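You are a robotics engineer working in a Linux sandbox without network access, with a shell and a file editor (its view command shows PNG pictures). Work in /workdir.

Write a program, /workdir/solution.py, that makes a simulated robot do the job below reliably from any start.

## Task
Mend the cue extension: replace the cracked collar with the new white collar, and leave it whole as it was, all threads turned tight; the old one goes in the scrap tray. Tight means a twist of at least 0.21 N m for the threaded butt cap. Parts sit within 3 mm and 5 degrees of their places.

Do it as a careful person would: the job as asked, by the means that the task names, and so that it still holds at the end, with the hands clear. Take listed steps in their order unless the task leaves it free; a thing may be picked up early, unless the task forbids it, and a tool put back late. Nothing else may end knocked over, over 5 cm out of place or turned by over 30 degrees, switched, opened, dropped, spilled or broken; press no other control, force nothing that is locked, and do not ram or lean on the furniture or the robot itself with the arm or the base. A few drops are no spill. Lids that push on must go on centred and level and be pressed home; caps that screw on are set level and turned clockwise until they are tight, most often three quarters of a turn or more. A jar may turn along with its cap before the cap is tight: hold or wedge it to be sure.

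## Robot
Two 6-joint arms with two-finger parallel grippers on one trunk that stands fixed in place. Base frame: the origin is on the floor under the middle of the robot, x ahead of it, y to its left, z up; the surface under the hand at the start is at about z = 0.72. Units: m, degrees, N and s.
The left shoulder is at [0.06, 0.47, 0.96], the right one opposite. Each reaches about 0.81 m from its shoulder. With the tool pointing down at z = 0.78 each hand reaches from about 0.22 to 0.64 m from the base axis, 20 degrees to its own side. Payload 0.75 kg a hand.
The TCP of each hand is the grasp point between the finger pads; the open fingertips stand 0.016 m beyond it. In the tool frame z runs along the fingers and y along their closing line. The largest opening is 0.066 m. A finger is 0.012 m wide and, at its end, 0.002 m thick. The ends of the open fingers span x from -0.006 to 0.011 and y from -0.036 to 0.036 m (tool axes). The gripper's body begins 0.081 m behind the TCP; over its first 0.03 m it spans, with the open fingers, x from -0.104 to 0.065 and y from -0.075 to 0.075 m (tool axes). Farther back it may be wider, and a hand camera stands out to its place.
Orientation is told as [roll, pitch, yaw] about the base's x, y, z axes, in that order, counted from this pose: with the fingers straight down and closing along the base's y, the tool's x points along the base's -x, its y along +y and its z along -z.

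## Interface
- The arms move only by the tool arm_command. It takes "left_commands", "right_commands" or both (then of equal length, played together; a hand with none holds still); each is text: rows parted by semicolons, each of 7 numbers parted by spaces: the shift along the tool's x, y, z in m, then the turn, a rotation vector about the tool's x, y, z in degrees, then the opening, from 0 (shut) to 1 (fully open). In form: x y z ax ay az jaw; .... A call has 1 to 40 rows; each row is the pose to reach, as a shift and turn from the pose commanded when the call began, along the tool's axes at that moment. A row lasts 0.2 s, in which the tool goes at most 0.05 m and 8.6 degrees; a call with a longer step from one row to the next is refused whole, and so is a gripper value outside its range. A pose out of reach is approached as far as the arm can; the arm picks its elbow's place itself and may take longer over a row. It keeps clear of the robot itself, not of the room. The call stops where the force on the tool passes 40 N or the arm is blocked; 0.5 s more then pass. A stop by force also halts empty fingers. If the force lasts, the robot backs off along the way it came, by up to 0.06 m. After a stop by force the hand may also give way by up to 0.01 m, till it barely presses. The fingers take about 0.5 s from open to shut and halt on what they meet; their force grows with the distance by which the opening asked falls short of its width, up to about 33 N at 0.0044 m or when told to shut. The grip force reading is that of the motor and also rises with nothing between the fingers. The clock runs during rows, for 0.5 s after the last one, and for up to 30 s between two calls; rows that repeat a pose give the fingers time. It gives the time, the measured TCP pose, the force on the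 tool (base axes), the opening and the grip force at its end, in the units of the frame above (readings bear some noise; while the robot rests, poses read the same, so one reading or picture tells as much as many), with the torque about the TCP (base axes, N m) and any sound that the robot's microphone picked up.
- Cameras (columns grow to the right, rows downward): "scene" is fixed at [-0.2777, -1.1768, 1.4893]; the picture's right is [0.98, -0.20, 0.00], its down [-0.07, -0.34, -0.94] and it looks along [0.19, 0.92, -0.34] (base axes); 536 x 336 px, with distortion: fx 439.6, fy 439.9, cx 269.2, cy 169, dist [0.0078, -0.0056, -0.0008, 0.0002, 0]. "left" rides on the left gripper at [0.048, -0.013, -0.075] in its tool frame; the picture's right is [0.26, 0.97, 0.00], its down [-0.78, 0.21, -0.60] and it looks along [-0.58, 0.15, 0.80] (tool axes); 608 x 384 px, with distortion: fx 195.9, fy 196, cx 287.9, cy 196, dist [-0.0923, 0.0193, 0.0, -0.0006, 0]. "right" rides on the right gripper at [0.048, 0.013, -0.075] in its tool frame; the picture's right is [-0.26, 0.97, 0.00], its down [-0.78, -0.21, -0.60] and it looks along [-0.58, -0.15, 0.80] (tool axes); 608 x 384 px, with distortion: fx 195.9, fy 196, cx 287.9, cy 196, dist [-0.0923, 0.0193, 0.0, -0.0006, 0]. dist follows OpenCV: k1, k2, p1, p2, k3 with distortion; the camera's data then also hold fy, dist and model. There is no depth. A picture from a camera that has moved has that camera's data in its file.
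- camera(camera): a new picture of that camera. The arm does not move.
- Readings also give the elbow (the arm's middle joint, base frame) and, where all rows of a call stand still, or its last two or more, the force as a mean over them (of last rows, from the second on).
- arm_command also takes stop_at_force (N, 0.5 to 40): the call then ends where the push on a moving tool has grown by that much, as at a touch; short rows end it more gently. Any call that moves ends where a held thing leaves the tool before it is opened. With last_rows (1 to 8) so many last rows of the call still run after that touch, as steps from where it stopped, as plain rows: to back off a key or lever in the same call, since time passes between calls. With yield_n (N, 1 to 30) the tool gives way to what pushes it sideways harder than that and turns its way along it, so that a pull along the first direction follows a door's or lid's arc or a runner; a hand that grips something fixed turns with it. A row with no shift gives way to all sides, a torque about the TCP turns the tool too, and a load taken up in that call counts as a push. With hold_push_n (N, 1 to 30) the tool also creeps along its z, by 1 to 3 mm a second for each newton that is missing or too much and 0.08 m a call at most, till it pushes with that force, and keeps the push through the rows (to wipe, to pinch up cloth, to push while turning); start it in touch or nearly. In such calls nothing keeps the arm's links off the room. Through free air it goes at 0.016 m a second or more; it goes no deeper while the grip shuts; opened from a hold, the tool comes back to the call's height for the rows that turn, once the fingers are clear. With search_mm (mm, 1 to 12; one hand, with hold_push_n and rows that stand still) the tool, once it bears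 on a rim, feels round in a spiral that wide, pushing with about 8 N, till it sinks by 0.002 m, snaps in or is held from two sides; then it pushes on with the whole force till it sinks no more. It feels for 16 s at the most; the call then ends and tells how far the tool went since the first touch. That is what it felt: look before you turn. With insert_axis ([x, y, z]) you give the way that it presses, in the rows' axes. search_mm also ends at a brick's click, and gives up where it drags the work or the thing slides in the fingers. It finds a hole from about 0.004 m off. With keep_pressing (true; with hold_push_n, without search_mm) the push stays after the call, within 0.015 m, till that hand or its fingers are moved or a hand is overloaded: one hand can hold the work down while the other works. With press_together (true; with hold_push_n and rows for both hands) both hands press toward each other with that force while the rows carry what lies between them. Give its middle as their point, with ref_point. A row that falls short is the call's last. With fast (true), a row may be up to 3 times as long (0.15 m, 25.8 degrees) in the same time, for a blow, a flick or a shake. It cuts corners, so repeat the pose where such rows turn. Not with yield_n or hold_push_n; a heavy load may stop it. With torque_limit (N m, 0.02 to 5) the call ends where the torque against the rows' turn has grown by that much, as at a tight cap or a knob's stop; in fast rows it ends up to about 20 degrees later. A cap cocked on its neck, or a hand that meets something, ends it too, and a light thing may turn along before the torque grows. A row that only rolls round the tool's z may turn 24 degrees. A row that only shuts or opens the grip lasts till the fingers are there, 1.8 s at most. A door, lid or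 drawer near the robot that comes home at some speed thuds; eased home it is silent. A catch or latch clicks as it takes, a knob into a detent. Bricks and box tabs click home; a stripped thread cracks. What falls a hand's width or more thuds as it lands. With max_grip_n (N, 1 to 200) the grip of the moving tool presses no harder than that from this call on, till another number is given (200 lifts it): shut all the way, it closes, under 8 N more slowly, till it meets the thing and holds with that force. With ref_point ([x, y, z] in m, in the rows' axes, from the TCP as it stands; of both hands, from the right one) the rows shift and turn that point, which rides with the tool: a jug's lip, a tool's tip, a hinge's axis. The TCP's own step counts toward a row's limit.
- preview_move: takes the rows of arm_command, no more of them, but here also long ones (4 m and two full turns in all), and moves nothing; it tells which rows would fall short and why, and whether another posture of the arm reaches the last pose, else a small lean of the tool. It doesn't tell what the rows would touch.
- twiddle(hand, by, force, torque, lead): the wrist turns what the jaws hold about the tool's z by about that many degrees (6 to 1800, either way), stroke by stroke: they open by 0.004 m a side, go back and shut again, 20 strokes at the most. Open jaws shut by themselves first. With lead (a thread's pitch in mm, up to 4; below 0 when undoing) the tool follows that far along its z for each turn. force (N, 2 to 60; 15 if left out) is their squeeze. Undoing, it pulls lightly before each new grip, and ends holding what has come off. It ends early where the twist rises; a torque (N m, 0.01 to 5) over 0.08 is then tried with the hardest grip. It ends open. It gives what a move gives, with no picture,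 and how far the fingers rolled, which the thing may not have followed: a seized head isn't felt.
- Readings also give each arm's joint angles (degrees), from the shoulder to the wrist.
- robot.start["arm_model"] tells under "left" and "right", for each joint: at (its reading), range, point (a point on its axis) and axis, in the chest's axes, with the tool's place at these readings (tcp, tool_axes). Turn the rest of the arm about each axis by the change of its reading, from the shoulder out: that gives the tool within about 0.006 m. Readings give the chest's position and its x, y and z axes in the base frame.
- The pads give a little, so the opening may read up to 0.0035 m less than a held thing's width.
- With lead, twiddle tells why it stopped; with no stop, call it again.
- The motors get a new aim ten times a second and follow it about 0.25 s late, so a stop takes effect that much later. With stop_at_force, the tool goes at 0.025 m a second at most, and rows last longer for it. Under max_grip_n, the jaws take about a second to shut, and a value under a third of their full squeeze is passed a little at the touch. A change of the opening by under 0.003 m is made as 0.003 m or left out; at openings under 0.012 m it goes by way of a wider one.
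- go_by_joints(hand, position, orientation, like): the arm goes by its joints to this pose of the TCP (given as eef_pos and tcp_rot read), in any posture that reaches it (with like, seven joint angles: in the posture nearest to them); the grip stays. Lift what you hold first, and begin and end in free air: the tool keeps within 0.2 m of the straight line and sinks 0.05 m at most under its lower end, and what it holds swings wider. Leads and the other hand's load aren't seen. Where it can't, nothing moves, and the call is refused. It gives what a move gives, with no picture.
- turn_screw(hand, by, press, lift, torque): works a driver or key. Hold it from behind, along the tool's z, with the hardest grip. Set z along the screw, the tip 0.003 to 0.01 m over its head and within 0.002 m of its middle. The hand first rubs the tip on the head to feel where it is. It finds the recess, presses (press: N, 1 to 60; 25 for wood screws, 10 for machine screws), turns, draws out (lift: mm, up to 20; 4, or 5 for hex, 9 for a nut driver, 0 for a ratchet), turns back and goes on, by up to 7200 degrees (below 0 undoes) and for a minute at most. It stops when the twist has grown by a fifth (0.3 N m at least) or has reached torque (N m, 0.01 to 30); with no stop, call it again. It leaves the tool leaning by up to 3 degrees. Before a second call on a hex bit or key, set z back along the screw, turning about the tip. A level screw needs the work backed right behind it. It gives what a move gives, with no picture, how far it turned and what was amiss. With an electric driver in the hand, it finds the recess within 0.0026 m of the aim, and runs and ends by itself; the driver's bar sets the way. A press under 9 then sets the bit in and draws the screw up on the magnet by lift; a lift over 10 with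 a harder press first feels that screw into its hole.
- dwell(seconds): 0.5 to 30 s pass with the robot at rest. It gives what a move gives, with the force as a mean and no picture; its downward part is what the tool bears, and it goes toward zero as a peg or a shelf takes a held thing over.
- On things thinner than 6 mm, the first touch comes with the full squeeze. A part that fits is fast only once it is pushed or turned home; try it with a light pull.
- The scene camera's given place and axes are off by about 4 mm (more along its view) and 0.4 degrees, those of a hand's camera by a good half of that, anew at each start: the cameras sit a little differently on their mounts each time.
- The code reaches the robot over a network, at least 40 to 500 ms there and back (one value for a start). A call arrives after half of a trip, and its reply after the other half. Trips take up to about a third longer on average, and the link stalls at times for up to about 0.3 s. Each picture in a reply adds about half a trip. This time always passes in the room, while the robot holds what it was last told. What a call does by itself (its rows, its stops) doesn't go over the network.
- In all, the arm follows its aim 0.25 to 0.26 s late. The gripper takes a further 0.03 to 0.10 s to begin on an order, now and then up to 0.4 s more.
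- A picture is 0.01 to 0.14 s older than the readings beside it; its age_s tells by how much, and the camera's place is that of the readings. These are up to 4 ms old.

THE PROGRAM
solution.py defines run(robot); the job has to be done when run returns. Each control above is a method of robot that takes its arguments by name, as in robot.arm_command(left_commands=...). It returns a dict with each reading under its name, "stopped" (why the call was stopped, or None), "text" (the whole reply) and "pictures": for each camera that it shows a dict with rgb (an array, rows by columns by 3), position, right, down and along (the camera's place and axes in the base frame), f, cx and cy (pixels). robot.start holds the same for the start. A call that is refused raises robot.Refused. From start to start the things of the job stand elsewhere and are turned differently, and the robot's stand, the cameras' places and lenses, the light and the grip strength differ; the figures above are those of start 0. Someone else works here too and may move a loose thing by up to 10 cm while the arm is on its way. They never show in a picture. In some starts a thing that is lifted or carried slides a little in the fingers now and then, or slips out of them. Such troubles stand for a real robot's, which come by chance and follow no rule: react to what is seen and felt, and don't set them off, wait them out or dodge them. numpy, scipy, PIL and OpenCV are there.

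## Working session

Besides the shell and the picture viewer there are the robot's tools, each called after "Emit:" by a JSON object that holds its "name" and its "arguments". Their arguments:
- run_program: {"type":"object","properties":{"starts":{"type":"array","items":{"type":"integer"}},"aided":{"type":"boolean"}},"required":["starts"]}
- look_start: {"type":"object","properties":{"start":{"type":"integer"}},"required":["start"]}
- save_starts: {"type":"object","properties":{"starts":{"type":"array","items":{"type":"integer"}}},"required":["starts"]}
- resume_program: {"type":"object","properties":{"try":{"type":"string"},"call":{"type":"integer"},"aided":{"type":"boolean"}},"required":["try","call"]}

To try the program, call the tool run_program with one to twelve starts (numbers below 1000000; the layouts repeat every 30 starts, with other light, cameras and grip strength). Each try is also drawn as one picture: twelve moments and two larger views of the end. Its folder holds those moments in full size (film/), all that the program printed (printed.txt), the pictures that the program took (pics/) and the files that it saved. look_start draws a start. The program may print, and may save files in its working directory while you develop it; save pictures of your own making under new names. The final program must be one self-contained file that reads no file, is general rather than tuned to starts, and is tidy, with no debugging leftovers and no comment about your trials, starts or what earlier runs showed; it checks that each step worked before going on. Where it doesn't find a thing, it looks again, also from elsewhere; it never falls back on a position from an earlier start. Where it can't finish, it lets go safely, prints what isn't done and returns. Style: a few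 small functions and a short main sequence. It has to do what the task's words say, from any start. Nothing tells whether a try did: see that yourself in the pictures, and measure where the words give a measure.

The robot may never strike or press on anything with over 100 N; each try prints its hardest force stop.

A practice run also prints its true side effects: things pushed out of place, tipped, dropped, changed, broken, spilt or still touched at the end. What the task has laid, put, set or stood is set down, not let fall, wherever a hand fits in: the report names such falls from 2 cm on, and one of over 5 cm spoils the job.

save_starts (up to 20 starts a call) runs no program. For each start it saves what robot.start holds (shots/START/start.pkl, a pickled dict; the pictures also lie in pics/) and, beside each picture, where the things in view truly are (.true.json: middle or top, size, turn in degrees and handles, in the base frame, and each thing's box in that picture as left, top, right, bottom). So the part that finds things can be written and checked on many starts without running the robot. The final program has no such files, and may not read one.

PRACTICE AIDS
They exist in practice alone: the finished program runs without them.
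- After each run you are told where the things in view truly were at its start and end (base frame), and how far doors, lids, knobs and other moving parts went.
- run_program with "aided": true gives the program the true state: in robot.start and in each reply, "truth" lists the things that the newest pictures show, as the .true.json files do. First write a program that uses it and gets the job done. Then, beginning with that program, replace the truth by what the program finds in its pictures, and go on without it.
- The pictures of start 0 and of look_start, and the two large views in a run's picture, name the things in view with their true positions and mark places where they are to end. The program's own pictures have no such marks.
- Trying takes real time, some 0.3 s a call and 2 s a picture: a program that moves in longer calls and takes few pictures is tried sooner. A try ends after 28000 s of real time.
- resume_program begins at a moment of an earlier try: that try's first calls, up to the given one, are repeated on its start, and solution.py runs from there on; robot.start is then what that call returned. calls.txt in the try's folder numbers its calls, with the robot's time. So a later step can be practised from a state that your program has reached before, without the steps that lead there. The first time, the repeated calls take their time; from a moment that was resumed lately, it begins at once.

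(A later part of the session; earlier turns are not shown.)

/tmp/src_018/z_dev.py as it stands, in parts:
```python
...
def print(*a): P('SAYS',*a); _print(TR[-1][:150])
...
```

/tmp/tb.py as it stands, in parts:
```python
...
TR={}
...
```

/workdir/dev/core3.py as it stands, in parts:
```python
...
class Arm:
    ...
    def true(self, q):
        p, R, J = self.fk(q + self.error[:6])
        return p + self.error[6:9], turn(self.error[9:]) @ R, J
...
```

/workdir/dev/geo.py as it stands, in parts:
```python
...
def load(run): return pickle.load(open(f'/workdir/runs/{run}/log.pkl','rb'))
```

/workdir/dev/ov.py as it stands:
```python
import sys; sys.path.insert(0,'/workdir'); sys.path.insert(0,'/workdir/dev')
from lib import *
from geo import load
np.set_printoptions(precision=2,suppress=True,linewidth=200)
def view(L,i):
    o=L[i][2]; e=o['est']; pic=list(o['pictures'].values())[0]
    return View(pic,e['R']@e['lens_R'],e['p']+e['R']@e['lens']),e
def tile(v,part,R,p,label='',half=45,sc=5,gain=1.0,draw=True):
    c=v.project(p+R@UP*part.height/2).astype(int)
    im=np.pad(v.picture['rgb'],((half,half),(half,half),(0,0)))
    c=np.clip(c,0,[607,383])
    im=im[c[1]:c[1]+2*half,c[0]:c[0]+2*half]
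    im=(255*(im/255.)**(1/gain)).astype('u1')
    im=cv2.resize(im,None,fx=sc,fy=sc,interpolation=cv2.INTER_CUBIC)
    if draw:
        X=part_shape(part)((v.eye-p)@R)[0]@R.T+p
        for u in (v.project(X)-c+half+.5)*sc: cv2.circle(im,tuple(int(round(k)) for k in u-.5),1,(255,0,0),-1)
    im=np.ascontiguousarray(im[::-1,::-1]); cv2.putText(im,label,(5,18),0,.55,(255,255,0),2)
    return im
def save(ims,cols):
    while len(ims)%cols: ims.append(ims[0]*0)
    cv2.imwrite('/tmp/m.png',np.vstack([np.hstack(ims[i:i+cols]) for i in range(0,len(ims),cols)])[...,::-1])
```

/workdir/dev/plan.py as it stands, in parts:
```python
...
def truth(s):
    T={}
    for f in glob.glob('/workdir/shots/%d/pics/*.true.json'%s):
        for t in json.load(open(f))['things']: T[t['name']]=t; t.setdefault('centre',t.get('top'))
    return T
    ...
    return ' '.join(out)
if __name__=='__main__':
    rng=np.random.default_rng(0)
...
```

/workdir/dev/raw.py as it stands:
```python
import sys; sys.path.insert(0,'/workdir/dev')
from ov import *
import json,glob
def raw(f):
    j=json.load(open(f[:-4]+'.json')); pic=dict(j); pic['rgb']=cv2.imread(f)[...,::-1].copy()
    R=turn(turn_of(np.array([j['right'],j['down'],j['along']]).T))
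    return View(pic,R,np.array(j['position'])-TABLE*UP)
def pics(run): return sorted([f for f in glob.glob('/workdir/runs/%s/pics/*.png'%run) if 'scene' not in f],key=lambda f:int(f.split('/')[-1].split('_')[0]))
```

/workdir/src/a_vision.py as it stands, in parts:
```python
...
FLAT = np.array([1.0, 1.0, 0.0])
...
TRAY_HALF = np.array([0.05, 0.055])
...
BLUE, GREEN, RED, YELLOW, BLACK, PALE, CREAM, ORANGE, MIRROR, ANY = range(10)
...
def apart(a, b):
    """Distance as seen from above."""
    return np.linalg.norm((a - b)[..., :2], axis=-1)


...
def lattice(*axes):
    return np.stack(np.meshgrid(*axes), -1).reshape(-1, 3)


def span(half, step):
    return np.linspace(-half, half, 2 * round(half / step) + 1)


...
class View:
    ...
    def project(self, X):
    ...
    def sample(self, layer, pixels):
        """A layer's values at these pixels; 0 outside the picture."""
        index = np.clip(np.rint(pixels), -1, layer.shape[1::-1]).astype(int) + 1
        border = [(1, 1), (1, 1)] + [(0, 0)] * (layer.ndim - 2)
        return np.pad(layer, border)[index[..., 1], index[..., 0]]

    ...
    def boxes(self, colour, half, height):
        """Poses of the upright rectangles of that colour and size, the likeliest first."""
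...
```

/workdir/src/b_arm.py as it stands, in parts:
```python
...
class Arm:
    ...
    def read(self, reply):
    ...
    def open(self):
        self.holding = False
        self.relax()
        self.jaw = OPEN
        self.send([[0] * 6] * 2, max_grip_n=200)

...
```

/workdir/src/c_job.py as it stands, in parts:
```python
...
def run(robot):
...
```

```bash
cd /workdir; sed -n 300,610p src/c_job.py; cat src/z_dev.py
```

```text
                    return place, R
        return None

    def finishers(self, part):
        """The arms and leans that can bring the part to its last place."""
        if part is not OLD_COLLAR:
            seat = self.rod(part.seat)
            return [(self.main, lean) for lean in part.leans
                    if self.approach(self.main, lean, part, seat) is not None]
        return [(arm, lean) for lean in LEANS for arm in self.arms if self.tray_place(arm, lean)]

    def way_to(self, part):
        """Arm, lean and tool axes to take the part with, and whether they suit its last place."""
        finishers = self.finishers(part)
        for arm, lean in finishers + [(arm, lean) for lean in LEANS for arm in self.arms]:
            R = self.approach(arm, lean, part, self.places[part])
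            if R is not None:
                return arm, lean, R, (arm, lean) in finishers
        raise GiveUp("no hand can get at the %s" % part.name)

    def parking(self, allowed):
        """The best of the allowed spots for the held part, with the tool's axes, or None."""
        part, arm, finishers = self.held, self.arm, self.finishers(self.held)
        allowed = allowed & (apart(SPOTS, self.rod(0)) > 0.125)
        allowed &= apart(SPOTS, self.tray[1]) > 0.11
        allowed &= (SPOTS - self.rod(0)) @ self.vise[0][:, 0] < 0.035  # the leaflet stands behind
        for other in set(self.places) - {part}:
            allowed &= apart(SPOTS, self.places[other]) > 0.065
        spots = SPOTS[allowed]
        strain = np.maximum(np.abs(apart(spots, arm.shoulder()) - 0.47) - 0.06, 0)
        strain += np.maximum(0.3 - spots[:, 0], 0)
        spots = [spot for spot in spots[np.argsort(apart(spots, self.rod(0)) + 2 * strain)]
                 if arm.reaches(*self.carrying(spot, hand_axes(arm.facing(spot), self.lean)))]
        for ways in (finishers, [(arm, self.lean)]):
            for spot in spots:
                if any(self.approach(*way, part, spot) is not None for way in ways):
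                    R = self.approach(arm, self.lean, part, spot)
                    if R is not None:
                        return spot, R
        return None

    # ------------------------------------------------------------ handling

    def take(self, part):
        """Lift the part from where it stands; true if it can go to its last place as it is held."""
        place = self.places[part]
        arm, lean, R, suits = self.way_to(part)
        if arm is not self.arm:
            self.use(arm)
            self.hover(place)
            R = self.approach(arm, lean, part, self.find(part))
            if R is None or arm is not self.arm:
                raise Mishap("the %s has to be taken another way" % part.name)
        if part is CAP and self.on_rod(place):
            self.unscrew()
        else:
            self.grasp(part, R)
        self.lean = lean
        if self.on_rod(place):
            self.rise(step=0.008)
        else:
            p, R = arm.pose()
            arm.move((p + 0.03 * UP, R), step=0.01)
        self.check_hold(self.look())
        return suits

    def grasp(self, part, R, pad=PAD):
        """Come down round the part, measuring it on the way, and shut the fingers."""
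        arm = self.arm

        def pose(lift=0.0):
            place = self.places[part]
            if part in self.stack:
                place = self.rod(part.seat - 0.0005)
            return place + (part.bite + lift) * UP - R @ pad, R

        if arm.jaw != OPEN:
            arm.open()
        if np.linalg.norm(arm.pose()[0] - pose()[0]) > 0.015:
            self.travel(*pose(part.height - part.bite + 0.012))
            self.measure(part)
            arm.move(pose(), step=0.01)
        self.measure(part)
        arm.settle(*pose())
        if np.linalg.norm(arm.pose()[0] - pose()[0]) > 0.004:
            raise Mishap("the hand does not get to the %s" % part.name)
        self.stack.discard(part)
        self.fast.discard(part)
        p, axes = arm.pose()
        self.offset = axes.T @ (pose()[0] + R @ pad - part.bite * UP - p) * [1, 0, 1]
        arm.shut(12 if part is BUMPER and not self.on_rod(self.places[part]) else 200)
        self.held = part
        if abs((width := arm.width) - 2 * part.radius) > 0.005:
            self.release()
            if width < 0.015:  # the bare rod, so it has to be sought elsewhere
                del self.places[part]
            raise Mishap("the fingers shut on something other than the %s" % part.name)

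    def release(self):
        self.places[self.held] = self.held_place()
        self.held = None
        self.arm.open()

    def set_down(self, place, R):
        """Lower the held part and let go; false if something keeps it from getting down."""
        self.travel(*self.carrying(place + 0.025 * UP, R))
        self.arm.lower_until_touch(*self.carrying(place, R))
        if self.held_place()[2] > place[2] + 0.016:
            return False
        self.release()
        return True

    def park(self):
        """Set the held part on bare table, where it can be taken again for its last place."""
        while spot := self.parking(self.usable):
            view = self.look_at(spot[0])
            self.check_hold(view)
            bare = self.parking(self.usable & (view.room()[::3, ::3].ravel() > 0.038))
            if bare and apart(bare[0], spot[0]) < 0.08:
                spot = bare
                if self.set_down(*spot):
                    return
            self.usable &= apart(SPOTS, spot[0]) > 0.03
        raise GiveUp("there is no room for the %s" % self.held.name)

    def lay_in_tray(self):
        self.find_tray()
        self.check_hold(self.look())
        target = self.tray_place(self.arm, self.lean)
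        if not (target and self.set_down(*target)):
            self.park()

    def slide_on(self):
        """Bring the held part over the rod's end and down to where it rests."""
        part, arm = self.held, self.arm
        self.travel(*self.carrying(self.rod(CLEAR)))
        self.places[part], arm.heard = self.rod(part.seat), ""
        for gap in (0.008, 0.003):
            self.check_hold(self.look(at_vise=True))
            arm.settle(*self.carrying(self.rod(ROD_TOP + gap)), across=0.0005, upright=0.002)
        arm.move(self.carrying(self.rod(ROD_TOP - 0.008)), step=0.003, pressing=True)
        if self.held_place()[2] > ROD_TOP - 0.003:
            arm.send([[0] * 6] * 3, hold_push_n=8, search_mm=5, insert_axis=list(-arm.pose()[1][2]))
        if self.held_place()[2] > ROD_TOP - 0.002:
            raise Mishap("the %s missed the rod" % part.name)
        lowest = ROD_TOP - PALM / np.cos(np.radians(self.lean)) - part.bite
        rest = max(part.seat + (0.004 if part is CAP else -0.001), lowest)
        arm.move(self.carrying(self.rod(rest)), step=0.008, pressing=True)
        self.release()

    def press_home(self):
        """Press the bumper with the shut fingertips, ever harder, until it snaps in."""
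        arm = self.arm
        R = arm.eased(self.rod(CLEAR + 0.02), hand_axes(arm.facing(self.rod(0))))
        p = self.rod(BUMPER.seat + BUMPER.height + 0.002) - R @ PAD
        self.travel(p + 0.012 * UP, R)
        self.look(at_vise=True)
        arm.shut(holding=False)
        arm.settle(p + 0.008 * UP, R)
        arm.lower_until_touch(p, R)
        for force in range(8, 45, 4):
            if "snap" in arm.heard or arm.push > 32:
                break
            arm.follow(list(np.linspace(arm.aim, arm.pushing(force), 4)), pressing=True)
        arm.relax()
        arm.move((p + 0.012 * UP, R))
        arm.open()
        if "snap" in arm.heard or self.measure(BUMPER)[2] < BUMPER.seat + 0.0005:
            self.fast.add(BUMPER)

    def grasp_cap(self, wrist):
        """Take the cap on the wrist's axis, with the wrist rolled to that angle."""
        arm, over = self.arm, self.rod(CAP.seat + 0.024)
        if self.held:
            self.release()
        else:
            self.travel(over, arm.eased(over, hand_axes(arm.facing(over))))
        if arm.jaw != OPEN:
            arm.open()
        arm.roll(wrist)
        self.lean = 0
        self.grasp(CAP, arm.eased(over, hand_axes(bearing(-arm.pose()[1][:, 0]))), ROLL_AXIS)

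    def unscrew(self):
        """Undo the cap stroke by stroke until it follows a light pull."""
        for pull in np.linspace(0.007, 0.016, 10):
            self.grasp_cap(-ROLL_END)
            self.arm.roll(ROLL_END)
            p, R = self.arm.pose()
            self.arm.move((p + pull * UP, R), step=0.004, pressing=True)
            if self.arm.pose()[0][2] > p[2] + 0.003:
                return
        raise GiveUp("the butt cap does not come off")

    def screw_down(self):
        """Run the cap down its thread, then tighten it in small steps."""
        arm = self.arm
        for _ in range(9):
            self.grasp_cap(ROLL_END)
            p, R = arm.pose()
            arm.move((p - 0.002 * UP, R), pressing=True)
            while arm.roll(-ROLL_END, step=4, torque_limit=0.12):
                if self.tighten():
                    self.release()
                    if self.measure(CAP)[2] < CAP.seat + 0.001:
                        self.fast.add(CAP)
                    return
        raise Mishap("the butt cap does not get tight")

    def tighten(self):
        """Turn on a degree at a time while the cap resists; true once the twist is reached."""
        arm = self.arm
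        for step in range(25):
            arm.roll(arm.wrist() - 1)
            if arm.twist > TIGHT:
                return True
            if step > 6 and arm.twist < 0.12 or arm.wrist() < -ROLL_END - 4:
                break
        return arm.twist > 0.8 * TIGHT

    def recover(self):
        """Empty the hand after a mishap: leave a part on the rod, or else set it down."""
        if self.held and self.arm.holding:
            place = self.held_place()
            if apart(place, self.rod(0)) < 0.01 and place[2] < ROD_TOP - 0.002:
                self.release()
            else:
                self.park()
        elif self.held:
            self.release()
        elif self.arm and self.arm.jaw < OPEN:
            self.arm.open()

    # ------------------------------------------------------------ steps
    # Each looks first, and returns true only when it sees that its work is done.

    def take_off(self, part):
        if not self.on_rod(self.find(part)):
            return True
        self.take(part)
        self.park()
        return False

    def scrap(self, part):
        place = self.find(part)
        self.find_tray()
        if self.in_tray(place):
            return True
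        if self.take(part):
            self.lay_in_tray()
        else:
            self.park()
        return False

    def put_on(self, part):
        place = self.find(part)
        fasten = {CAP: self.screw_down, BUMPER: self.press_home}.get(part)
        if self.on_rod(place) and place[2] < part.seat + (0.006 if part is BUMPER else 0.012):
            if part in self.fast or not fasten:
                return True
            fasten()
        elif self.take(part):
            self.slide_on()
        else:
            self.park()
        return False

    def persist(self, step, *arguments):
        """Repeat a step until it sees that its work is done."""
        reason = "the part does not stay where it is put"
        for _ in range(12):
            try:
                self.recover()
                if step(*arguments):
                    return
            except self.mishaps as mishap:
                reason = str(mishap)
                print("Trying again:", reason)
        raise GiveUp(reason)

    def finish(self):
        """Let go of anything still held and take the hands away."""
        for action in (self.recover, lambda: self.held and self.slide_on(), self.rest):
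            try:
                action()
            except (GiveUp, *self.mishaps) as trouble:
                print("While clearing the hands:", trouble)


def run(robot):
    job = Job(robot)
    steps = [("find the things", job.survey)]
    steps += [("take off the " + part.name, job.take_off, part) for part in UPPER_PARTS]
    steps += [("scrap the cracked collar", job.scrap, OLD_COLLAR)]
    steps += [("put on the " + part.name, job.put_on, part)
              for part in (NEW_COLLAR, *reversed(UPPER_PARTS))]
    steps += [("see that the cracked collar is still in the tray", job.scrap, OLD_COLLAR)]
    try:
        while steps:
            job.persist(*steps[0][1:])
            steps.pop(0)
        print("The cue extension is mended.")
    except GiveUp as reason:
        print("Stopped: %s. Not done: %s." % (reason, "; ".join(step[0] for step in steps)))
    job.finish()


# ======== dev wrapper ========
import pickle, os, time
np.set_printoptions(precision=2,suppress=True,linewidth=200)
LOG=[]; REPLAY=None
class Logged:
    def __init__(s,robot):
        s.r=robot; s.Refused=robot.Refused; s.old=[]
        if REPLAY:
            s.old=pickle.load(open('/workdir/runs/%s/log.pkl'%REPLAY[0],'rb'))[:REPLAY[1]+1]
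        s.start=s.old[0][2] if s.old else robot.start; LOG.append(('start',{},s.start))
    def __getattr__(s,name):
        def call(**k):
            if len(LOG)<len(s.old):
                assert s.old[len(LOG)][0]==name,('replay differs',len(LOG)); out=s.old[len(LOG)][2]
            else: out=getattr(s.r,name)(**k)
            LOG.append((name,k,out))
            if out.get('stopped') or 'search_mm' in k: P('  STOP',(out.get('stopped') or '')[:110],[l for l in out['text'].split('\n') if 'since the first' in l])
            if out.get('heard'): P('  HEARD',out['heard'])
            return out
        return call
def _truth(part):
    key={'butt cap':'cap','blue ring':'blue','brass weight':'brass','red sleeve':'sleeve','silver ring':'silver'}.get(part.name,part.name)
    r=[t for t in (LOG[-1][2].get('truth') or []) if key in t['name']]
    return ' TRUE %s t%s'%(np.array(r[0]['centre'])*1e3-[0,0,720+part.height*500],r[0]['tilt']) if r else ''
def _hook(cls,name,before=None,after=None):
    f=getattr(cls,name)
    def g(s,*a,**k):
        m=before(s,*a,**k) if before else None
        r=f(s,*a,**k)
        if after: after(s,r,m,*a,**k)
        return r
    setattr(cls,name,g)
_print=print; TR=[]
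def P(*a): TR.append(' '.join(map(str,('#%d'%(len(LOG)-1),*a))))
def print(*a): P('SAYS',*a); _print(TR[-1][:150])
def _est(s,v):
    p,R=s.pose(); LOG[-1][2]['est']=dict(p=p,R=R,lens=s.lens,lens_R=s.lens_axes,width=s.width)
_hook(Arm,'look',after=lambda s,r,m:_est(s,r))
_hook(Arm,'correct',before=lambda s,*a:s.pose(),after=lambda s,r,m,v,*a:(_est(s,v),LOG[-1][2].update(jump=((s.pose()[0]-m[0])*1e3,np.degrees(turn_of(s.pose()[1]@m[1].T)))),np.linalg.norm(s.pose()[0]-m[0])>.002 and P('  jump',*LOG[-1][2]['jump'])))
_hook(Arm,'find_lens',after=lambda s,r,m:P('lens',s.side,r,s.lens*1e3))
_hook(Arm,'settle',before=lambda s,*a,**k:len(LOG),after=lambda s,r,m,p,R,**k:P('  settle x%d'%(len(LOG)-m),(s.pose()[0]-p)*1e3))
_hook(Arm,'move',after=lambda s,r,m,*a,**k:(k.get('pressing') or np.linalg.norm(s.pose()[0]-a[-1][0])>.008) and P('  press' if k.get('pressing') else '  FAR','z %.1f'%(s.pose()[0][2]*1e3),(s.pose()[0]-a[-1][0])*1e3,'F',s.push))
_hook(Arm,'shut',after=lambda s,r,m,*a,**k:P('  shut',s.width))
_hook(Arm,'roll',after=lambda s,r,m,to,**k:s.holding and P('  roll %.0f q6 %.1f T %.2f'%(to,s.wrist(),s.twist),r))
for _n in ('take_off','scrap','put_on'): _hook(Job,_n,before=lambda s,part,_n=_n:P(_n.upper(),part.name))
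for _n in ('park','lay_in_tray','slide_on','press_home','screw_down','unscrew','calibrate'): _hook(Job,_n,before=lambda s,_n=_n:P(_n,s.arm.side,'lean %.1f'%s.lean))
_hook(Job,'set_vise',after=lambda s,r,m,v:P('vise',r and (s.vise[1]*1e3,bearing(s.vise[0][:,0]))))
_hook(Job,'find_tray',after=lambda s,r,m:P(' tray',s.tray[1]*1e3,bearing(s.tray[0][:,0]).round()))
_S=[0,0]
_hook(View,'likeness',after=lambda s,r,m,*a:_S.__setitem__(0,r.max()))
_hook(View,'fit',after=lambda s,r,m,*a:_S.__setitem__(1,r[2]))
_Q=[]
_hook(View,'pinpoint',after=lambda s,r,m,*a:_Q.append((r[1],*_S)))
_hook(Job,'spot',before=lambda *a:_Q.clear(),after=lambda s,r,m,v,part,e:P(' spot',None if r is None else r*1e3,'%.2f %.2f'%max(_Q)[1:],_truth(part)))
_hook(Job,'measure',after=lambda s,r,m,part:P(' measure',r*1e3,'%.2f %.2f'%tuple(_S),_truth(part)))
_hook(Job,'check_hold',after=lambda s,r,m,v:P(' hold',s.offset*1e3,'lean %.1f'%s.lean,'%.2f'%_S[1],'at',s.held_place()*1e3,_truth(s.held)))
_hook(Job,'grasp',after=lambda s,r,m,part,R,*a:P(' grasped',s.offset*1e3,'q',np.degrees(s.arm.q).round()))
_hook(Arm,'follow',after=lambda s,r,m,path,pressing=False:pressing and s.jaw==0 and not s.holding and P('  bear',s.pose()[0]*1e3,LOG[-1][2][s.side+'_ft_force']))
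_hook(Job,'look',after=lambda s,r,m,at_vise=False:at_vise and _S[1]<.6 and P('  vise share %.2f'%_S[1]))
_run=run
def run(robot):
    L=Logged(robot)
    try: _run(L)
    finally: pickle.dump(LOG,open('log.pkl','wb')); open('trace.txt','w').write('\n'.join(TR)+'\n')
```

```bash
cd /workdir; python3 - <<'E'
s=open('/tmp/tb.py').read()
s=s.replace("VAR=[","""FB={23:(.555,-.05),14:(.505,-.1),1:(.334,.114),29:(.416,-.098),0:(.455,-.2),15:(.455,-.2),20:(.455,-.2),3:(.505,0),7:(.505,0),27:(.505,0)}
for k in (9,10,11,12,13,17,21): FB[k]=(.505,-.05)
MISSING=[s for s in range(30) if s not in TR]
VAR=[""",1)
open('/tmp/tb0.py','w').write(s)
E
python3 - <<'E'
import sys; sys.path.insert(0,'/tmp')
import tb0
print(tb0.MISSING); print({k:v[:2].round(3).tolist() for k,v in tb0.TR.items()})
E
ls runs | tail -45; ls runs/019_start2067; cat runs/019_start2067/printed.txt
```

```text
[0, 23]
{1: [0.334, 0.114], 2: [0.455, -0.1], 3: [0.505, 0.0], 4: [0.455, -0.1], 5: [0.455, -0.1], 6: [0.455, -0.1], 7: [0.505, 0.0], 8: [0.455, -0.1], 9: [0.505, -0.05], 10: [0.505, -0.05], 11: [0.505, -0.05], 12: [0.505, -0.05], 13: [0.505, -0.05], 14: [0.505, -0.1], 15: [0.455, -0.2], 16: [0.455, -0.1], 17: [0.505, -0.05], 18: [0.455, -0.1], 19: [0.455, -0.1], 20: [0.455, -0.2], 21: [0.505, -0.05], 22: [0.455, -0.1], 24: [0.455, -0.1], 25: [0.455, -0.1], 26: [0.455, -0.1], 27: [0.505, 0.0], 28: [0.455, -0.1], 29: [0.416, -0.098]}
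014_start34
014_start50
014_start83
014_start89
015_start50
016_start113
016_start44
016_start64
016_start80
017_start121
017_start122
017_start123
017_start126
017_start127
017_start128
017_start129
017_start130
017_start131
017_start132
017_start133
017_start136
018_start150
018_start155
018_start165
018_start167
018_start168
018_start169
018_start171
018_start172
018_start174
018_start175
018_start178
018_start179
019_start2003
019_start2044
019_start2067
019_start2095
019_start2112
019_start2129
019_start2150
019_start2176
019_start2201
019_start2221
019_start2258
019_start2300
calls.txt
film
film.png
pics
printed.txt
solution.py
Trying again: the cracked collar is not where it was
The cue extension is mended.
```

```bash
cd /workdir; cat > /tmp/tb.py <<'E'
import sys; sys.path.insert(0,'/workdir/dev')
from raw import *
import pickle,os
from multiprocessing import Pool
cv2.setNumThreads(1)
TR={0:np.array([.455,-.2,0]),23:np.array([.555,-.05,0])}
for s in range(30):
    for f in glob.glob('/workdir/shots/%d/pics/*.true.json'%s):
        T=json.load(open(f)); T=T if isinstance(T,list) else T.get('things',T)
        for t in T:
            if 'tray' in t['name'] and 'centre' in t: TR[s]=np.array(t['centre'])*FLAT
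VAR=[(12,33,.6),(10,30,.45),(10,30,.33),(10,28,.33),(10,28,.25)]
IN=lattice(span(.044,.004),span(.048,.004),.014)
def one(run):
    tray=TR[int(run.split('start')[1])%30]; out=[]; P=pics(run)
    near=[f for f in P if apart(np.array(json.load(open(f[:-4]+'.json'))['position']),tray)<.14]
    for f in sorted(set(P[2:11]+near[:8]+P[20::30])):
        v=raw(f); h,s,val=cv2.split(cv2.cvtColor(v.image,cv2.COLOR_RGB2HSV)); row=[]
        if v.eye[2]<.2: continue
        vis=v.sample(1-v.colours[...,BLACK],v.project(tray+IN)).mean()
        hs=v.sample(np.dstack([h,s,val]),v.project(tray+IN))
        for a,b,c in VAR:
            v.colours[...,ORANGE]=(h>a)&(h<b)&(s>c)&(val>.4)
            row.append([(float(apart(p,tray)),float(v.sample(v.colours[...,ORANGE],v.project(p+IN@R.T)).mean()),(p[:2]*1e3).round().tolist()) for R,p in v.boxes(ORANGE,TRAY_HALF,.014)])
        out.append((run,f.split('/')[-1][:5],float(vis),float(v.eye[2]),row,np.median(hs,0)))
    return out
if __name__=='__main__':
    runs=[os.path.basename(d) for d in sorted(glob.glob('/workdir/runs/01[6-9]*'))]
    with Pool(2) as p: R=sum(p.map(one,runs,1),[])
    pickle.dump(R,open('/tmp/tb.pkl','wb'))
    for k,var in enumerate(VAR):
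        for need in (0,.5,.65):
            F=[(r,[b for b in r[4][k] if b[1]>need][:1]) for r in R]
            print(var,need,'clear n',sum(r[2]>.9 for r in R),'hit',sum(bool(b) and b[0][0]<.06 for r,b in F if r[2]>.9),'all hits',sum(bool(b) and b[0][0]<.06 for r,b in F),'false',sum(bool(b) and b[0][0]>=.06 for r,b in F))
E
time OMP_NUM_THREADS=1 python3 /tmp/tb.py
```

```text
(12, 33, 0.6) 0 clear n 317 hit 300 all hits 621 false 18
(12, 33, 0.6) 0.5 clear n 317 hit 292 all hits 583 false 17
(12, 33, 0.6) 0.65 clear n 317 hit 284 all hits 458 false 5
(10, 30, 0.45) 0 clear n 317 hit 316 all hits 647 false 21
(10, 30, 0.45) 0.5 clear n 317 hit 312 all hits 617 false 8
(10, 30, 0.45) 0.65 clear n 317 hit 306 all hits 502 false 3
(10, 30, 0.33) 0 clear n 317 hit 316 all hits 647 false 23
(10, 30, 0.33) 0.5 clear n 317 hit 316 all hits 627 false 10
(10, 30, 0.33) 0.65 clear n 317 hit 315 all hits 532 false 3
(10, 28, 0.33) 0 clear n 317 hit 315 all hits 644 false 16
(10, 28, 0.33) 0.5 clear n 317 hit 315 all hits 620 false 8
(10, 28, 0.33) 0.65 clear n 317 hit 313 all hits 525 false 1
(10, 28, 0.25) 0 clear n 317 hit 315 all hits 644 false 15
(10, 28, 0.25) 0.5 clear n 317 hit 315 all hits 623 false 9
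(10, 28, 0.25) 0.65 clear n 317 hit 314 all hits 538 false 1
real	3m36.909s
user	7m6.388s
sys	0m1.725s
```

```bash
cd /workdir; python3 - <<'E'
import pickle,numpy as np
R=pickle.load(open('/tmp/tb.pkl','rb'))
for k in (0,2,3):
    print('VAR',k)
    for r in R:
        b=[b for b in r[4][k] if b[1]>.5][:1]
        if b and b[0][0]>=.025: print(r[0],r[1],'vis %.2f'%r[2],'z %.2f'%r[3],'d %.3f share %.2f'%b[0][:2],b[0][2])
H=np.array([r[5] for r in R if r[2]>.9]); print(np.percentile(H,[0,1,5,50,95,99,100],axis=0).round(2))
E
```

```text
VAR 0
016_start113 005_l vis 1.00 z 0.36 d 0.026 share 0.67 [552.0, -24.0]
016_start113 008_l vis 0.32 z 0.32 d 0.032 share 0.61 [544.0, -20.0]
016_start113 009_l vis 0.32 z 0.32 d 0.032 share 0.61 [544.0, -20.0]
016_start113 010_l vis 0.32 z 0.32 d 0.032 share 0.60 [544.0, -20.0]
016_start113 020_l vis 0.97 z 0.32 d 0.027 share 0.98 [548.0, -24.0]
016_start64 005_l vis 0.62 z 0.36 d 0.028 share 0.79 [460.0, -72.0]
016_start64 012_l vis 0.55 z 0.29 d 0.043 share 0.66 [440.0, -60.0]
016_start64 020_l vis 0.53 z 0.26 d 0.064 share 0.73 [432.0, -40.0]
016_start80 014_r vis 0.73 z 0.29 d 0.026 share 0.70 [476.0, -184.0]
016_start80 021_r vis 0.00 z 0.24 d 0.619 share 0.60 [512.0, 416.0]
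016_start80 084_r vis 0.28 z 0.26 d 0.026 share 0.62 [476.0, -184.0]
016_start80 269_r vis 0.00 z 0.26 d 0.614 share 0.53 [500.0, 412.0]
017_start121 016_r vis 1.00 z 0.27 d 0.026 share 0.98 [336.0, 88.0]
017_start121 023_r vis 0.61 z 0.32 d 0.027 share 0.54 [340.0, 88.0]
017_start126 015_l vis 1.00 z 0.28 d 0.032 share 1.00 [456.0, -132.0]
017_start126 020_l vis 0.64 z 0.34 d 0.029 share 0.62 [448.0, -128.0]
017_start126 081_l vis 0.75 z 0.23 d 0.028 share 0.92 [436.0, -120.0]
017_start126 246_l vis 0.95 z 0.26 d 0.029 share 0.95 [464.0, -128.0]
017_start126 354_l vis 0.95 z 0.26 d 0.028 share 0.85 [460.0, -128.0]
017_start128 037_r vis 0.82 z 0.27 d 0.027 share 0.77 [468.0, -124.0]
017_start128 039_r vis 0.67 z 0.32 d 0.028 share 0.52 [456.0, -128.0]
017_start128 341_r vis 0.00 z 0.24 d 0.529 share 0.59 [384.0, 424.0]
017_start131 062_l vis 1.00 z 0.26 d 0.035 share 0.64 [512.0, -84.0]
017_start132 012_l vis 0.84 z 0.30 d 0.027 share 0.90 [512.0, -76.0]
017_start132 015_l vis 1.00 z 0.28 d 0.028 share 1.00 [516.0, -76.0]
017_start132 020_l vis 0.99 z 0.33 d 0.027 share 0.96 [520.0, -72.0]
017_start136 019_l vis 1.00 z 0.25 d 0.029 share 0.67 [476.0, -120.0]
018_start150 022_r vis 0.05 z 0.26 d 0.828 share 0.59 [696.0, 592.0]
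018_start155 466_l vis 0.90 z 0.27 d 0.029 share 0.83 [464.0, -128.0]
018_start165 009_r vis 1.00 z 0.31 d 0.855 share 0.51 [796.0, 584.0]
018_start165 010_r vis 1.00 z 0.31 d 0.855 share 0.57 [796.0, 584.0]
018_start165 011_r vis 1.00 z 0.31 d 0.866 share 0.54 [796.0, 596.0]
018_start165 014_r vis 0.98 z 0.30 d 0.817 share 0.52 [792.0, 544.0]
018_start165 015_r vis 0.98 z 0.30 d 0.817 share 0.55 [792.0, 544.0]
018_start165 019_r vis 0.85 z 0.26 d 0.862 share 0.57 [796.0, 592.0]
018_start165 022_r vis 0.00 z 0.25 d 0.769 share 0.70 [736.0, 516.0]
018_start165 445_r vis 0.83 z 0.25 d 0.027 share 0.50 [428.0, -196.0]
018_start165 621_r vis 0.98 z 0.28 d 0.027 share 0.78 [428.0, -200.0]
018_start168 021_l vis 0.99 z 0.33 d 0.028 share 1.00 [456.0, -128.0]
018_start171 005_l vis 0.99 z 0.36 d 0.032 share 0.99 [524.0, -76.0]
018_start171 012_l vis 0.77 z 0.30 d 0.028 share 0.80 [516.0, -76.0]
018_start171 013_l vis 0.77 z 0.30 d 0.028 share 0.79 [516.0, -76.0]
018_start171 016_l vis 1.00 z 0.28 d 0.032 share 1.00 [524.0, -76.0]
018_start171 020_l vis 0.47 z 0.26 d 0.031 share 0.56 [512.0, -80.0]
018_start171 240_l vis 1.00 z 0.26 d 0.068 share 0.99 [540.0, -108.0]
018_start174 005_l vis 0.65 z 0.35 d 0.028 share 0.79 [452.0, -72.0]
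018_start174 008_l vis 0.60 z 0.32 d 0.025 share 0.70 [448.0, -76.0]
018_start174 009_l vis 0.60 z 0.32 d 0.025 share 0.69 [448.0, -76.0]
018_start174 010_l vis 0.60 z 0.32 d 0.025 share 0.69 [448.0, -76.0]
019_start2003 005_l vis 1.00 z 0.36 d 0.026 share 0.98 [552.0, -24.0]
019_start2003 008_l vis 0.48 z 0.32 d 0.027 share 0.69 [548.0, -24.0]
019_start2003 009_l vis 0.48 z 0.32 d 0.027 share 0.69 [548.0, -24.0]
019_start2003 010_l vis 0.48 z 0.32 d 0.027 share 0.69 [548.0, -24.0]
019_start2003 012_l vis 0.53 z 0.30 d 0.032 share 0.54 [544.0, -20.0]
019_start2044 012_l vis 0.39 z 0.29 d 0.039 share 0.51 [440.0, -64.0]
019_start2044 020_l vis 0.52 z 0.26 d 0.066 share 0.67 [428.0, -40.0]
019_start2112 005_l vis 0.99 z 0.36 d 0.027 share 0.96 [520.0, -72.0]
019_start2112 015_l vis 1.00 z 0.27 d 0.028 share 0.98 [516.0, -76.0]
019_start2112 020_l vis 0.99 z 0.34 d 0.027 share 0.94 [520.0, -72.0]
019_start2150 014_r vis 0.71 z 0.29 d 0.029 share 0.92 [476.0, -180.0]
019_start2150 018_r vis 0.32 z 0.26 d 0.026 share 0.66 [476.0, -184.0]
019_start2150 021_r vis 0.00 z 0.24 d 0.623 share 0.58 [516.0, 420.0]
019_start2150 237_r vis 0.30 z 0.26 d 0.026 share 0.66 [476.0, -184.0]
019_start2221 005_l vis 0.46 z 0.36 d 0.026 share 0.60 [332.0, 88.0]
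019_start2221 016_r vis 1.00 z 0.27 d 0.030 share 0.98 [336.0, 84.0]
019_start2221 023_r vis 0.60 z 0.32 d 0.027 share 0.54 [340.0, 88.0]
019_start2221 039_l vis 0.41 z 0.33 d 0.026 share 0.54 [332.0, 88.0]
019_start2221 050_r vis 0.71 z 0.31 d 0.027 share 0.66 [340.0, 88.0]
019_start2221 471_r vis 1.00 z 0.26 d 0.035 share 0.90 [328.0, 80.0]
019_start2258 037_r vis 0.83 z 0.27 d 0.026 share 0.85 [472.0, -120.0]
019_start2258 039_r vis 0.72 z 0.32 d 0.028 share 0.61 [460.0, -128.0]
019_start2258 334_r vis 0.00 z 0.24 d 0.529 share 0.54 [380.0, 424.0]
019_start2300 000_r vis 1.00 z 0.39 d 0.026 share 0.71 [472.0, -180.0]
019_start2300 014_r vis 0.73 z 0.29 d 0.029 share 0.90 [476.0, -180.0]
019_start2300 022_r vis 0.00 z 0.24 d 0.627 share 0.57 [516.0, 424.0]
VAR 2
016_start113 005_l vis 1.00 z 0.36 d 0.026 share 1.00 [552.0, -24.0]
016_start113 008_l vis 0.32 z 0.32 d 0.032 share 0.61 [544.0, -20.0]
016_start113 009_l vis 0.32 z 0.32 d 0.032 share 0.61 [544.0, -20.0]
016_start113 010_l vis 0.32 z 0.32 d 0.032 share 0.61 [544.0, -20.0]
016_start113 017_l vis 0.29 z 0.26 d 0.027 share 0.54 [548.0, -24.0]
016_start113 020_l vis 0.97 z 0.32 d 0.027 share 1.00 [548.0, -24.0]
016_start64 005_l vis 0.62 z 0.36 d 0.028 share 0.79 [460.0, -72.0]
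016_start64 008_l vis 0.29 z 0.32 d 0.028 share 0.58 [456.0, -72.0]
016_start64 009_l vis 0.29 z 0.32 d 0.028 share 0.58 [456.0, -72.0]
016_start64 010_l vis 0.29 z 0.32 d 0.028 share 0.59 [456.0, -72.0]
016_start64 012_l vis 0.55 z 0.29 d 0.043 share 0.66 [440.0, -60.0]
016_start64 020_l vis 0.53 z 0.26 d 0.064 share 0.74 [432.0, -40.0]
016_start80 014_r vis 0.73 z 0.29 d 0.026 share 0.94 [476.0, -184.0]
016_start80 018_r vis 0.37 z 0.26 d 0.026 share 0.71 [476.0, -184.0]
016_start80 023_r vis 0.33 z 0.26 d 0.026 share 0.68 [476.0, -184.0]
016_start80 084_r vis 0.28 z 0.26 d 0.026 share 0.62 [476.0, -184.0]
016_start80 533_r vis 0.28 z 0.25 d 0.026 share 0.54 [476.0, -184.0]
017_start121 005_l vis 0.36 z 0.36 d 0.026 share 0.55 [336.0, 88.0]
017_start121 016_r vis 1.00 z 0.27 d 0.026 share 0.98 [336.0, 88.0]
017_start121 023_r vis 0.61 z 0.32 d 0.027 share 0.54 [340.0, 88.0]
017_start121 039_l vis 0.39 z 0.33 d 0.026 share 0.57 [336.0, 88.0]
017_start126 015_l vis 1.00 z 0.28 d 0.044 share 1.00 [456.0, -144.0]
017_start126 246_l vis 0.95 z 0.26 d 0.027 share 0.95 [468.0, -124.0]
017_start126 354_l vis 0.95 z 0.26 d 0.028 share 0.85 [460.0, -128.0]
017_start128 037_r vis 0.82 z 0.27 d 0.026 share 0.83 [472.0, -120.0]
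017_start128 039_r vis 0.67 z 0.32 d 0.028 share 0.52 [456.0, -128.0]
017_start128 341_r vis 0.00 z 0.24 d 0.607 share 0.54 [392.0, 504.0]
017_start131 012_l vis 0.50 z 0.29 d 0.026 share 0.60 [480.0, -56.0]
017_start131 062_l vis 1.00 z 0.26 d 0.039 share 0.66 [512.0, -88.0]
017_start131 491_l vis 0.02 z 0.22 d 0.578 share 0.50 [316.0, 496.0]
017_start132 012_l vis 0.84 z 0.30 d 0.026 share 0.93 [508.0, -76.0]
017_start132 015_l vis 1.00 z 0.28 d 0.041 share 1.00 [520.0, -88.0]
017_start136 019_l vis 1.00 z 0.25 d 0.032 share 1.00 [480.0, -120.0]
018_start155 466_l vis 0.90 z 0.27 d 0.029 share 0.89 [464.0, -128.0]
018_start165 000_r vis 1.00 z 0.39 d 0.027 share 1.00 [428.0, -196.0]
018_start165 009_r vis 1.00 z 0.31 d 0.031 share 0.93 [424.0, -200.0]
018_start165 010_r vis 1.00 z 0.31 d 0.031 share 0.93 [424.0, -200.0]
018_start165 011_r vis 1.00 z 0.31 d 0.031 share 0.93 [424.0, -200.0]
018_start165 014_r vis 0.98 z 0.30 d 0.039 share 0.80 [416.0, -204.0]
018_start165 015_r vis 0.98 z 0.30 d 0.039 share 0.80 [416.0, -204.0]
018_start165 019_r vis 0.85 z 0.26 d 0.027 share 0.63 [428.0, -196.0]
018_start165 445_r vis 0.83 z 0.25 d 0.027 share 0.52 [428.0, -196.0]
018_start168 021_l vis 0.99 z 0.33 d 0.028 share 1.00 [456.0, -128.0]
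018_start171 012_l vis 0.77 z 0.30 d 0.027 share 0.81 [512.0, -76.0]
018_start171 013_l vis 0.77 z 0.30 d 0.028 share 0.80 [516.0, -76.0]
018_start171 016_l vis 1.00 z 0.28 d 0.046 share 1.00 [524.0, -92.0]
018_start171 020_l vis 0.47 z 0.26 d 0.035 share 0.58 [512.0, -84.0]
018_start171 240_l vis 1.00 z 0.26 d 0.072 share 1.00 [548.0, -108.0]
018_start174 005_l vis 0.65 z 0.35 d 0.028 share 0.85 [452.0, -72.0]
018_start174 008_l vis 0.60 z 0.32 d 0.025 share 0.71 [448.0, -76.0]
018_start174 009_l vis 0.60 z 0.32 d 0.025 share 0.71 [448.0, -76.0]
018_start174 010_l vis 0.60 z 0.32 d 0.025 share 0.71 [448.0, -76.0]
018_start174 496_l vis 0.00 z 0.22 d 0.651 share 0.54 [284.0, 528.0]
018_start174 507_l vis 0.00 z 0.22 d 0.641 share 0.62 [308.0, 524.0]
018_start174 517_l vis 0.00 z 0.22 d 0.640 share 0.51 [312.0, 524.0]
019_start2003 005_l vis 1.00 z 0.36 d 0.026 share 1.00 [552.0, -24.0]
019_start2003 008_l vis 0.48 z 0.32 d 0.027 share 0.69 [548.0, -24.0]
019_start2003 009_l vis 0.48 z 0.32 d 0.027 share 0.69 [548.0, -24.0]
019_start2003 010_l vis 0.48 z 0.32 d 0.027 share 0.69 [548.0, -24.0]
019_start2003 012_l vis 0.53 z 0.30 d 0.032 share 0.54 [544.0, -20.0]
019_start2044 012_l vis 0.39 z 0.29 d 0.039 share 0.51 [440.0, -64.0]
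019_start2044 020_l vis 0.52 z 0.26 d 0.061 share 0.69 [432.0, -44.0]
019_start2095 012_l vis 0.34 z 0.30 d 0.031 share 0.52 [428.0, -84.0]
019_start2112 012_l vis 0.86 z 0.30 d 0.027 share 0.96 [512.0, -76.0]
019_start2112 015_l vis 1.00 z 0.27 d 0.041 share 1.00 [520.0, -88.0]
019_start2112 252_l vis 1.00 z 0.25 d 0.027 share 1.00 [512.0, -76.0]
019_start2129 005_l vis 0.93 z 0.35 d 0.030 share 0.86 [412.0, -128.0]
019_start2150 014_r vis 0.71 z 0.29 d 0.032 share 0.96 [476.0, -176.0]
019_start2150 018_r vis 0.32 z 0.26 d 0.030 share 0.70 [480.0, -184.0]
019_start2150 023_r vis 0.34 z 0.26 d 0.026 share 0.69 [476.0, -184.0]
019_start2150 237_r vis 0.30 z 0.26 d 0.026 share 0.66 [476.0, -184.0]
019_start2176 015_l vis 1.00 z 0.27 d 0.031 share 1.00 [468.0, -128.0]
019_start2176 020_l vis 1.00 z 0.25 d 0.035 share 1.00 [484.0, -120.0]
019_start2201 484_l vis 0.03 z 0.22 d 0.585 share 0.58 [316.0, 504.0]
019_start2221 005_l vis 0.46 z 0.36 d 0.026 share 0.63 [336.0, 88.0]
019_start2221 016_r vis 1.00 z 0.27 d 0.026 share 0.98 [336.0, 88.0]
019_start2221 023_r vis 0.60 z 0.32 d 0.027 share 0.53 [340.0, 88.0]
019_start2221 039_l vis 0.41 z 0.33 d 0.026 share 0.58 [336.0, 88.0]
019_start2221 050_r vis 0.71 z 0.31 d 0.027 share 0.66 [340.0, 88.0]
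019_start2221 471_r vis 1.00 z 0.26 d 0.035 share 0.90 [328.0, 80.0]
019_start2258 037_r vis 0.83 z 0.27 d 0.026 share 0.85 [472.0, -120.0]
019_start2258 039_r vis 0.72 z 0.32 d 0.028 share 0.61 [460.0, -128.0]
019_start2258 334_r vis 0.00 z 0.24 d 0.592 share 0.53 [384.0, 488.0]
019_start2300 000_r vis 1.00 z 0.39 d 0.026 share 1.00 [472.0, -180.0]
019_start2300 014_r vis 0.73 z 0.29 d 0.032 share 0.97 [476.0, -176.0]
019_start2300 019_r vis 0.32 z 0.26 d 0.030 share 0.70 [480.0, -184.0]
019_start2300 024_r vis 0.33 z 0.26 d 0.030 share 0.71 [480.0, -184.0]
019_start2300 255_r vis 0.35 z 0.25 d 0.026 share 0.70 [476.0, -184.0]
VAR 3
016_start113 005_l vis 1.00 z 0.36 d 0.026 share 1.00 [552.0, -24.0]
016_start113 008_l vis 0.32 z 0.32 d 0.032 share 0.61 [544.0, -20.0]
016_start113 009_l vis 0.32 z 0.32 d 0.032 share 0.61 [544.0, -20.0]
016_start113 010_l vis 0.32 z 0.32 d 0.032 share 0.61 [544.0, -20.0]
016_start113 017_l vis 0.29 z 0.26 d 0.027 share 0.54 [548.0, -24.0]
016_start113 020_l vis 0.97 z 0.32 d 0.027 share 1.00 [548.0, -24.0]
016_start64 005_l vis 0.62 z 0.36 d 0.028 share 0.78 [460.0, -72.0]
016_start64 008_l vis 0.29 z 0.32 d 0.028 share 0.58 [456.0, -72.0]
016_start64 009_l vis 0.29 z 0.32 d 0.028 share 0.58 [456.0, -72.0]
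016_start64 010_l vis 0.29 z 0.32 d 0.028 share 0.59 [456.0, -72.0]
016_start64 012_l vis 0.55 z 0.29 d 0.043 share 0.55 [440.0, -60.0]
016_start64 020_l vis 0.53 z 0.26 d 0.064 share 0.51 [432.0, -40.0]
016_start80 014_r vis 0.73 z 0.29 d 0.026 share 0.94 [476.0, -184.0]
016_start80 018_r vis 0.37 z 0.26 d 0.026 share 0.71 [476.0, -184.0]
016_start80 023_r vis 0.33 z 0.26 d 0.026 share 0.68 [476.0, -184.0]
016_start80 084_r vis 0.28 z 0.26 d 0.026 share 0.62 [476.0, -184.0]
016_start80 533_r vis 0.28 z 0.25 d 0.026 share 0.54 [476.0, -184.0]
017_start121 005_l vis 0.36 z 0.36 d 0.026 share 0.55 [336.0, 88.0]
017_start121 016_r vis 1.00 z 0.27 d 0.026 share 0.98 [336.0, 88.0]
017_start121 023_r vis 0.61 z 0.32 d 0.027 share 0.54 [340.0, 88.0]
017_start121 039_l vis 0.39 z 0.33 d 0.026 share 0.57 [336.0, 88.0]
017_start126 015_l vis 1.00 z 0.28 d 0.044 share 1.00 [456.0, -144.0]
017_start126 020_l vis 0.64 z 0.34 d 0.029 share 0.56 [448.0, -128.0]
017_start126 354_l vis 0.95 z 0.26 d 0.028 share 0.76 [460.0, -128.0]
017_start128 037_r vis 0.82 z 0.27 d 0.026 share 0.83 [472.0, -120.0]
017_start128 039_r vis 0.67 z 0.32 d 0.028 share 0.52 [456.0, -128.0]
017_start131 012_l vis 0.50 z 0.29 d 0.026 share 0.55 [480.0, -56.0]
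017_start131 062_l vis 1.00 z 0.26 d 0.039 share 0.62 [512.0, -88.0]
017_start131 491_l vis 0.02 z 0.22 d 0.578 share 0.50 [316.0, 496.0]
017_start132 012_l vis 0.84 z 0.30 d 0.026 share 0.91 [508.0, -76.0]
017_start132 015_l vis 1.00 z 0.28 d 0.041 share 1.00 [520.0, -88.0]
017_start136 019_l vis 1.00 z 0.25 d 0.032 share 1.00 [480.0, -120.0]
018_start155 466_l vis 0.90 z 0.27 d 0.029 share 0.86 [464.0, -128.0]
018_start165 000_r vis 1.00 z 0.39 d 0.027 share 1.00 [428.0, -196.0]
018_start165 009_r vis 1.00 z 0.31 d 0.031 share 0.93 [424.0, -200.0]
018_start165 010_r vis 1.00 z 0.31 d 0.031 share 0.93 [424.0, -200.0]
018_start165 011_r vis 1.00 z 0.31 d 0.031 share 0.93 [424.0, -200.0]
018_start165 014_r vis 0.98 z 0.30 d 0.039 share 0.80 [416.0, -204.0]
018_start165 015_r vis 0.98 z 0.30 d 0.039 share 0.80 [416.0, -204.0]
018_start165 019_r vis 0.85 z 0.26 d 0.027 share 0.63 [428.0, -196.0]
018_start165 445_r vis 0.83 z 0.25 d 0.027 share 0.51 [428.0, -196.0]
018_start168 021_l vis 0.99 z 0.33 d 0.036 share 1.00 [456.0, -136.0]
018_start171 012_l vis 0.77 z 0.30 d 0.027 share 0.62 [512.0, -76.0]
018_start171 013_l vis 0.77 z 0.30 d 0.028 share 0.66 [516.0, -76.0]
018_start171 016_l vis 1.00 z 0.28 d 0.046 share 1.00 [524.0, -92.0]
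018_start171 240_l vis 1.00 z 0.26 d 0.072 share 1.00 [548.0, -108.0]
018_start174 005_l vis 0.65 z 0.35 d 0.028 share 0.85 [452.0, -72.0]
018_start174 008_l vis 0.60 z 0.32 d 0.025 share 0.71 [448.0, -76.0]
018_start174 009_l vis 0.60 z 0.32 d 0.025 share 0.71 [448.0, -76.0]
018_start174 010_l vis 0.60 z 0.32 d 0.025 share 0.71 [448.0, -76.0]
018_start174 496_l vis 0.00 z 0.22 d 0.651 share 0.54 [284.0, 528.0]
018_start174 507_l vis 0.00 z 0.22 d 0.641 share 0.61 [308.0, 524.0]
018_start174 517_l vis 0.00 z 0.22 d 0.641 share 0.51 [308.0, 524.0]
019_start2003 005_l vis 1.00 z 0.36 d 0.026 share 1.00 [552.0, -24.0]
019_start2003 008_l vis 0.48 z 0.32 d 0.027 share 0.68 [548.0, -24.0]
019_start2003 009_l vis 0.48 z 0.32 d 0.027 share 0.69 [548.0, -24.0]
019_start2003 010_l vis 0.48 z 0.32 d 0.027 share 0.68 [548.0, -24.0]
019_start2003 012_l vis 0.53 z 0.30 d 0.032 share 0.51 [544.0, -20.0]
019_start2044 020_l vis 0.52 z 0.26 d 0.061 share 0.55 [432.0, -44.0]
019_start2095 012_l vis 0.34 z 0.30 d 0.031 share 0.52 [428.0, -84.0]
019_start2112 012_l vis 0.86 z 0.30 d 0.027 share 0.85 [512.0, -76.0]
019_start2112 015_l vis 1.00 z 0.27 d 0.041 share 1.00 [520.0, -88.0]
019_start2112 252_l vis 1.00 z 0.25 d 0.027 share 1.00 [512.0, -76.0]
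019_start2129 005_l vis 0.93 z 0.35 d 0.030 share 0.86 [412.0, -128.0]
019_start2150 014_r vis 0.71 z 0.29 d 0.032 share 0.96 [476.0, -176.0]
019_start2150 018_r vis 0.32 z 0.26 d 0.030 share 0.70 [480.0, -184.0]
019_start2150 023_r vis 0.34 z 0.26 d 0.026 share 0.69 [476.0, -184.0]
019_start2150 237_r vis 0.30 z 0.26 d 0.026 share 0.66 [476.0, -184.0]
019_start2176 015_l vis 1.00 z 0.27 d 0.031 share 1.00 [468.0, -128.0]
019_start2176 020_l vis 1.00 z 0.25 d 0.035 share 1.00 [484.0, -120.0]
019_start2201 484_l vis 0.03 z 0.22 d 0.585 share 0.58 [316.0, 504.0]
019_start2221 005_l vis 0.46 z 0.36 d 0.026 share 0.62 [336.0, 88.0]
019_start2221 016_r vis 1.00 z 0.27 d 0.026 share 0.98 [336.0, 88.0]
019_start2221 023_r vis 0.60 z 0.32 d 0.027 share 0.53 [340.0, 88.0]
019_start2221 039_l vis 0.41 z 0.33 d 0.026 share 0.58 [336.0, 88.0]
019_start2221 050_r vis 0.71 z 0.31 d 0.027 share 0.66 [340.0, 88.0]
019_start2221 471_r vis 1.00 z 0.26 d 0.035 share 0.88 [328.0, 80.0]
019_start2258 037_r vis 0.83 z 0.27 d 0.026 share 0.85 [472.0, -120.0]
019_start2258 039_r vis 0.72 z 0.32 d 0.028 share 0.61 [460.0, -128.0]
019_start2300 000_r vis 1.00 z 0.39 d 0.026 share 1.00 [472.0, -180.0]
019_start2300 014_r vis 0.73 z 0.29 d 0.032 share 0.97 [476.0, -176.0]
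019_start2300 019_r vis 0.32 z 0.26 d 0.030 share 0.70 [480.0, -184.0]
019_start2300 024_r vis 0.33 z 0.26 d 0.030 share 0.71 [480.0, -184.0]
019_start2300 255_r vis 0.35 z 0.25 d 0.026 share 0.70 [476.0, -184.0]
[[15.98  0.38  0.81]
 [17.27  0.44  0.89]
 [19.99  0.56  1.06]
 [22.52  0.75  1.19]
 [24.94  0.9   1.26]
 [26.48  0.96  1.29]
 [82.63  1.    1.32]]
```

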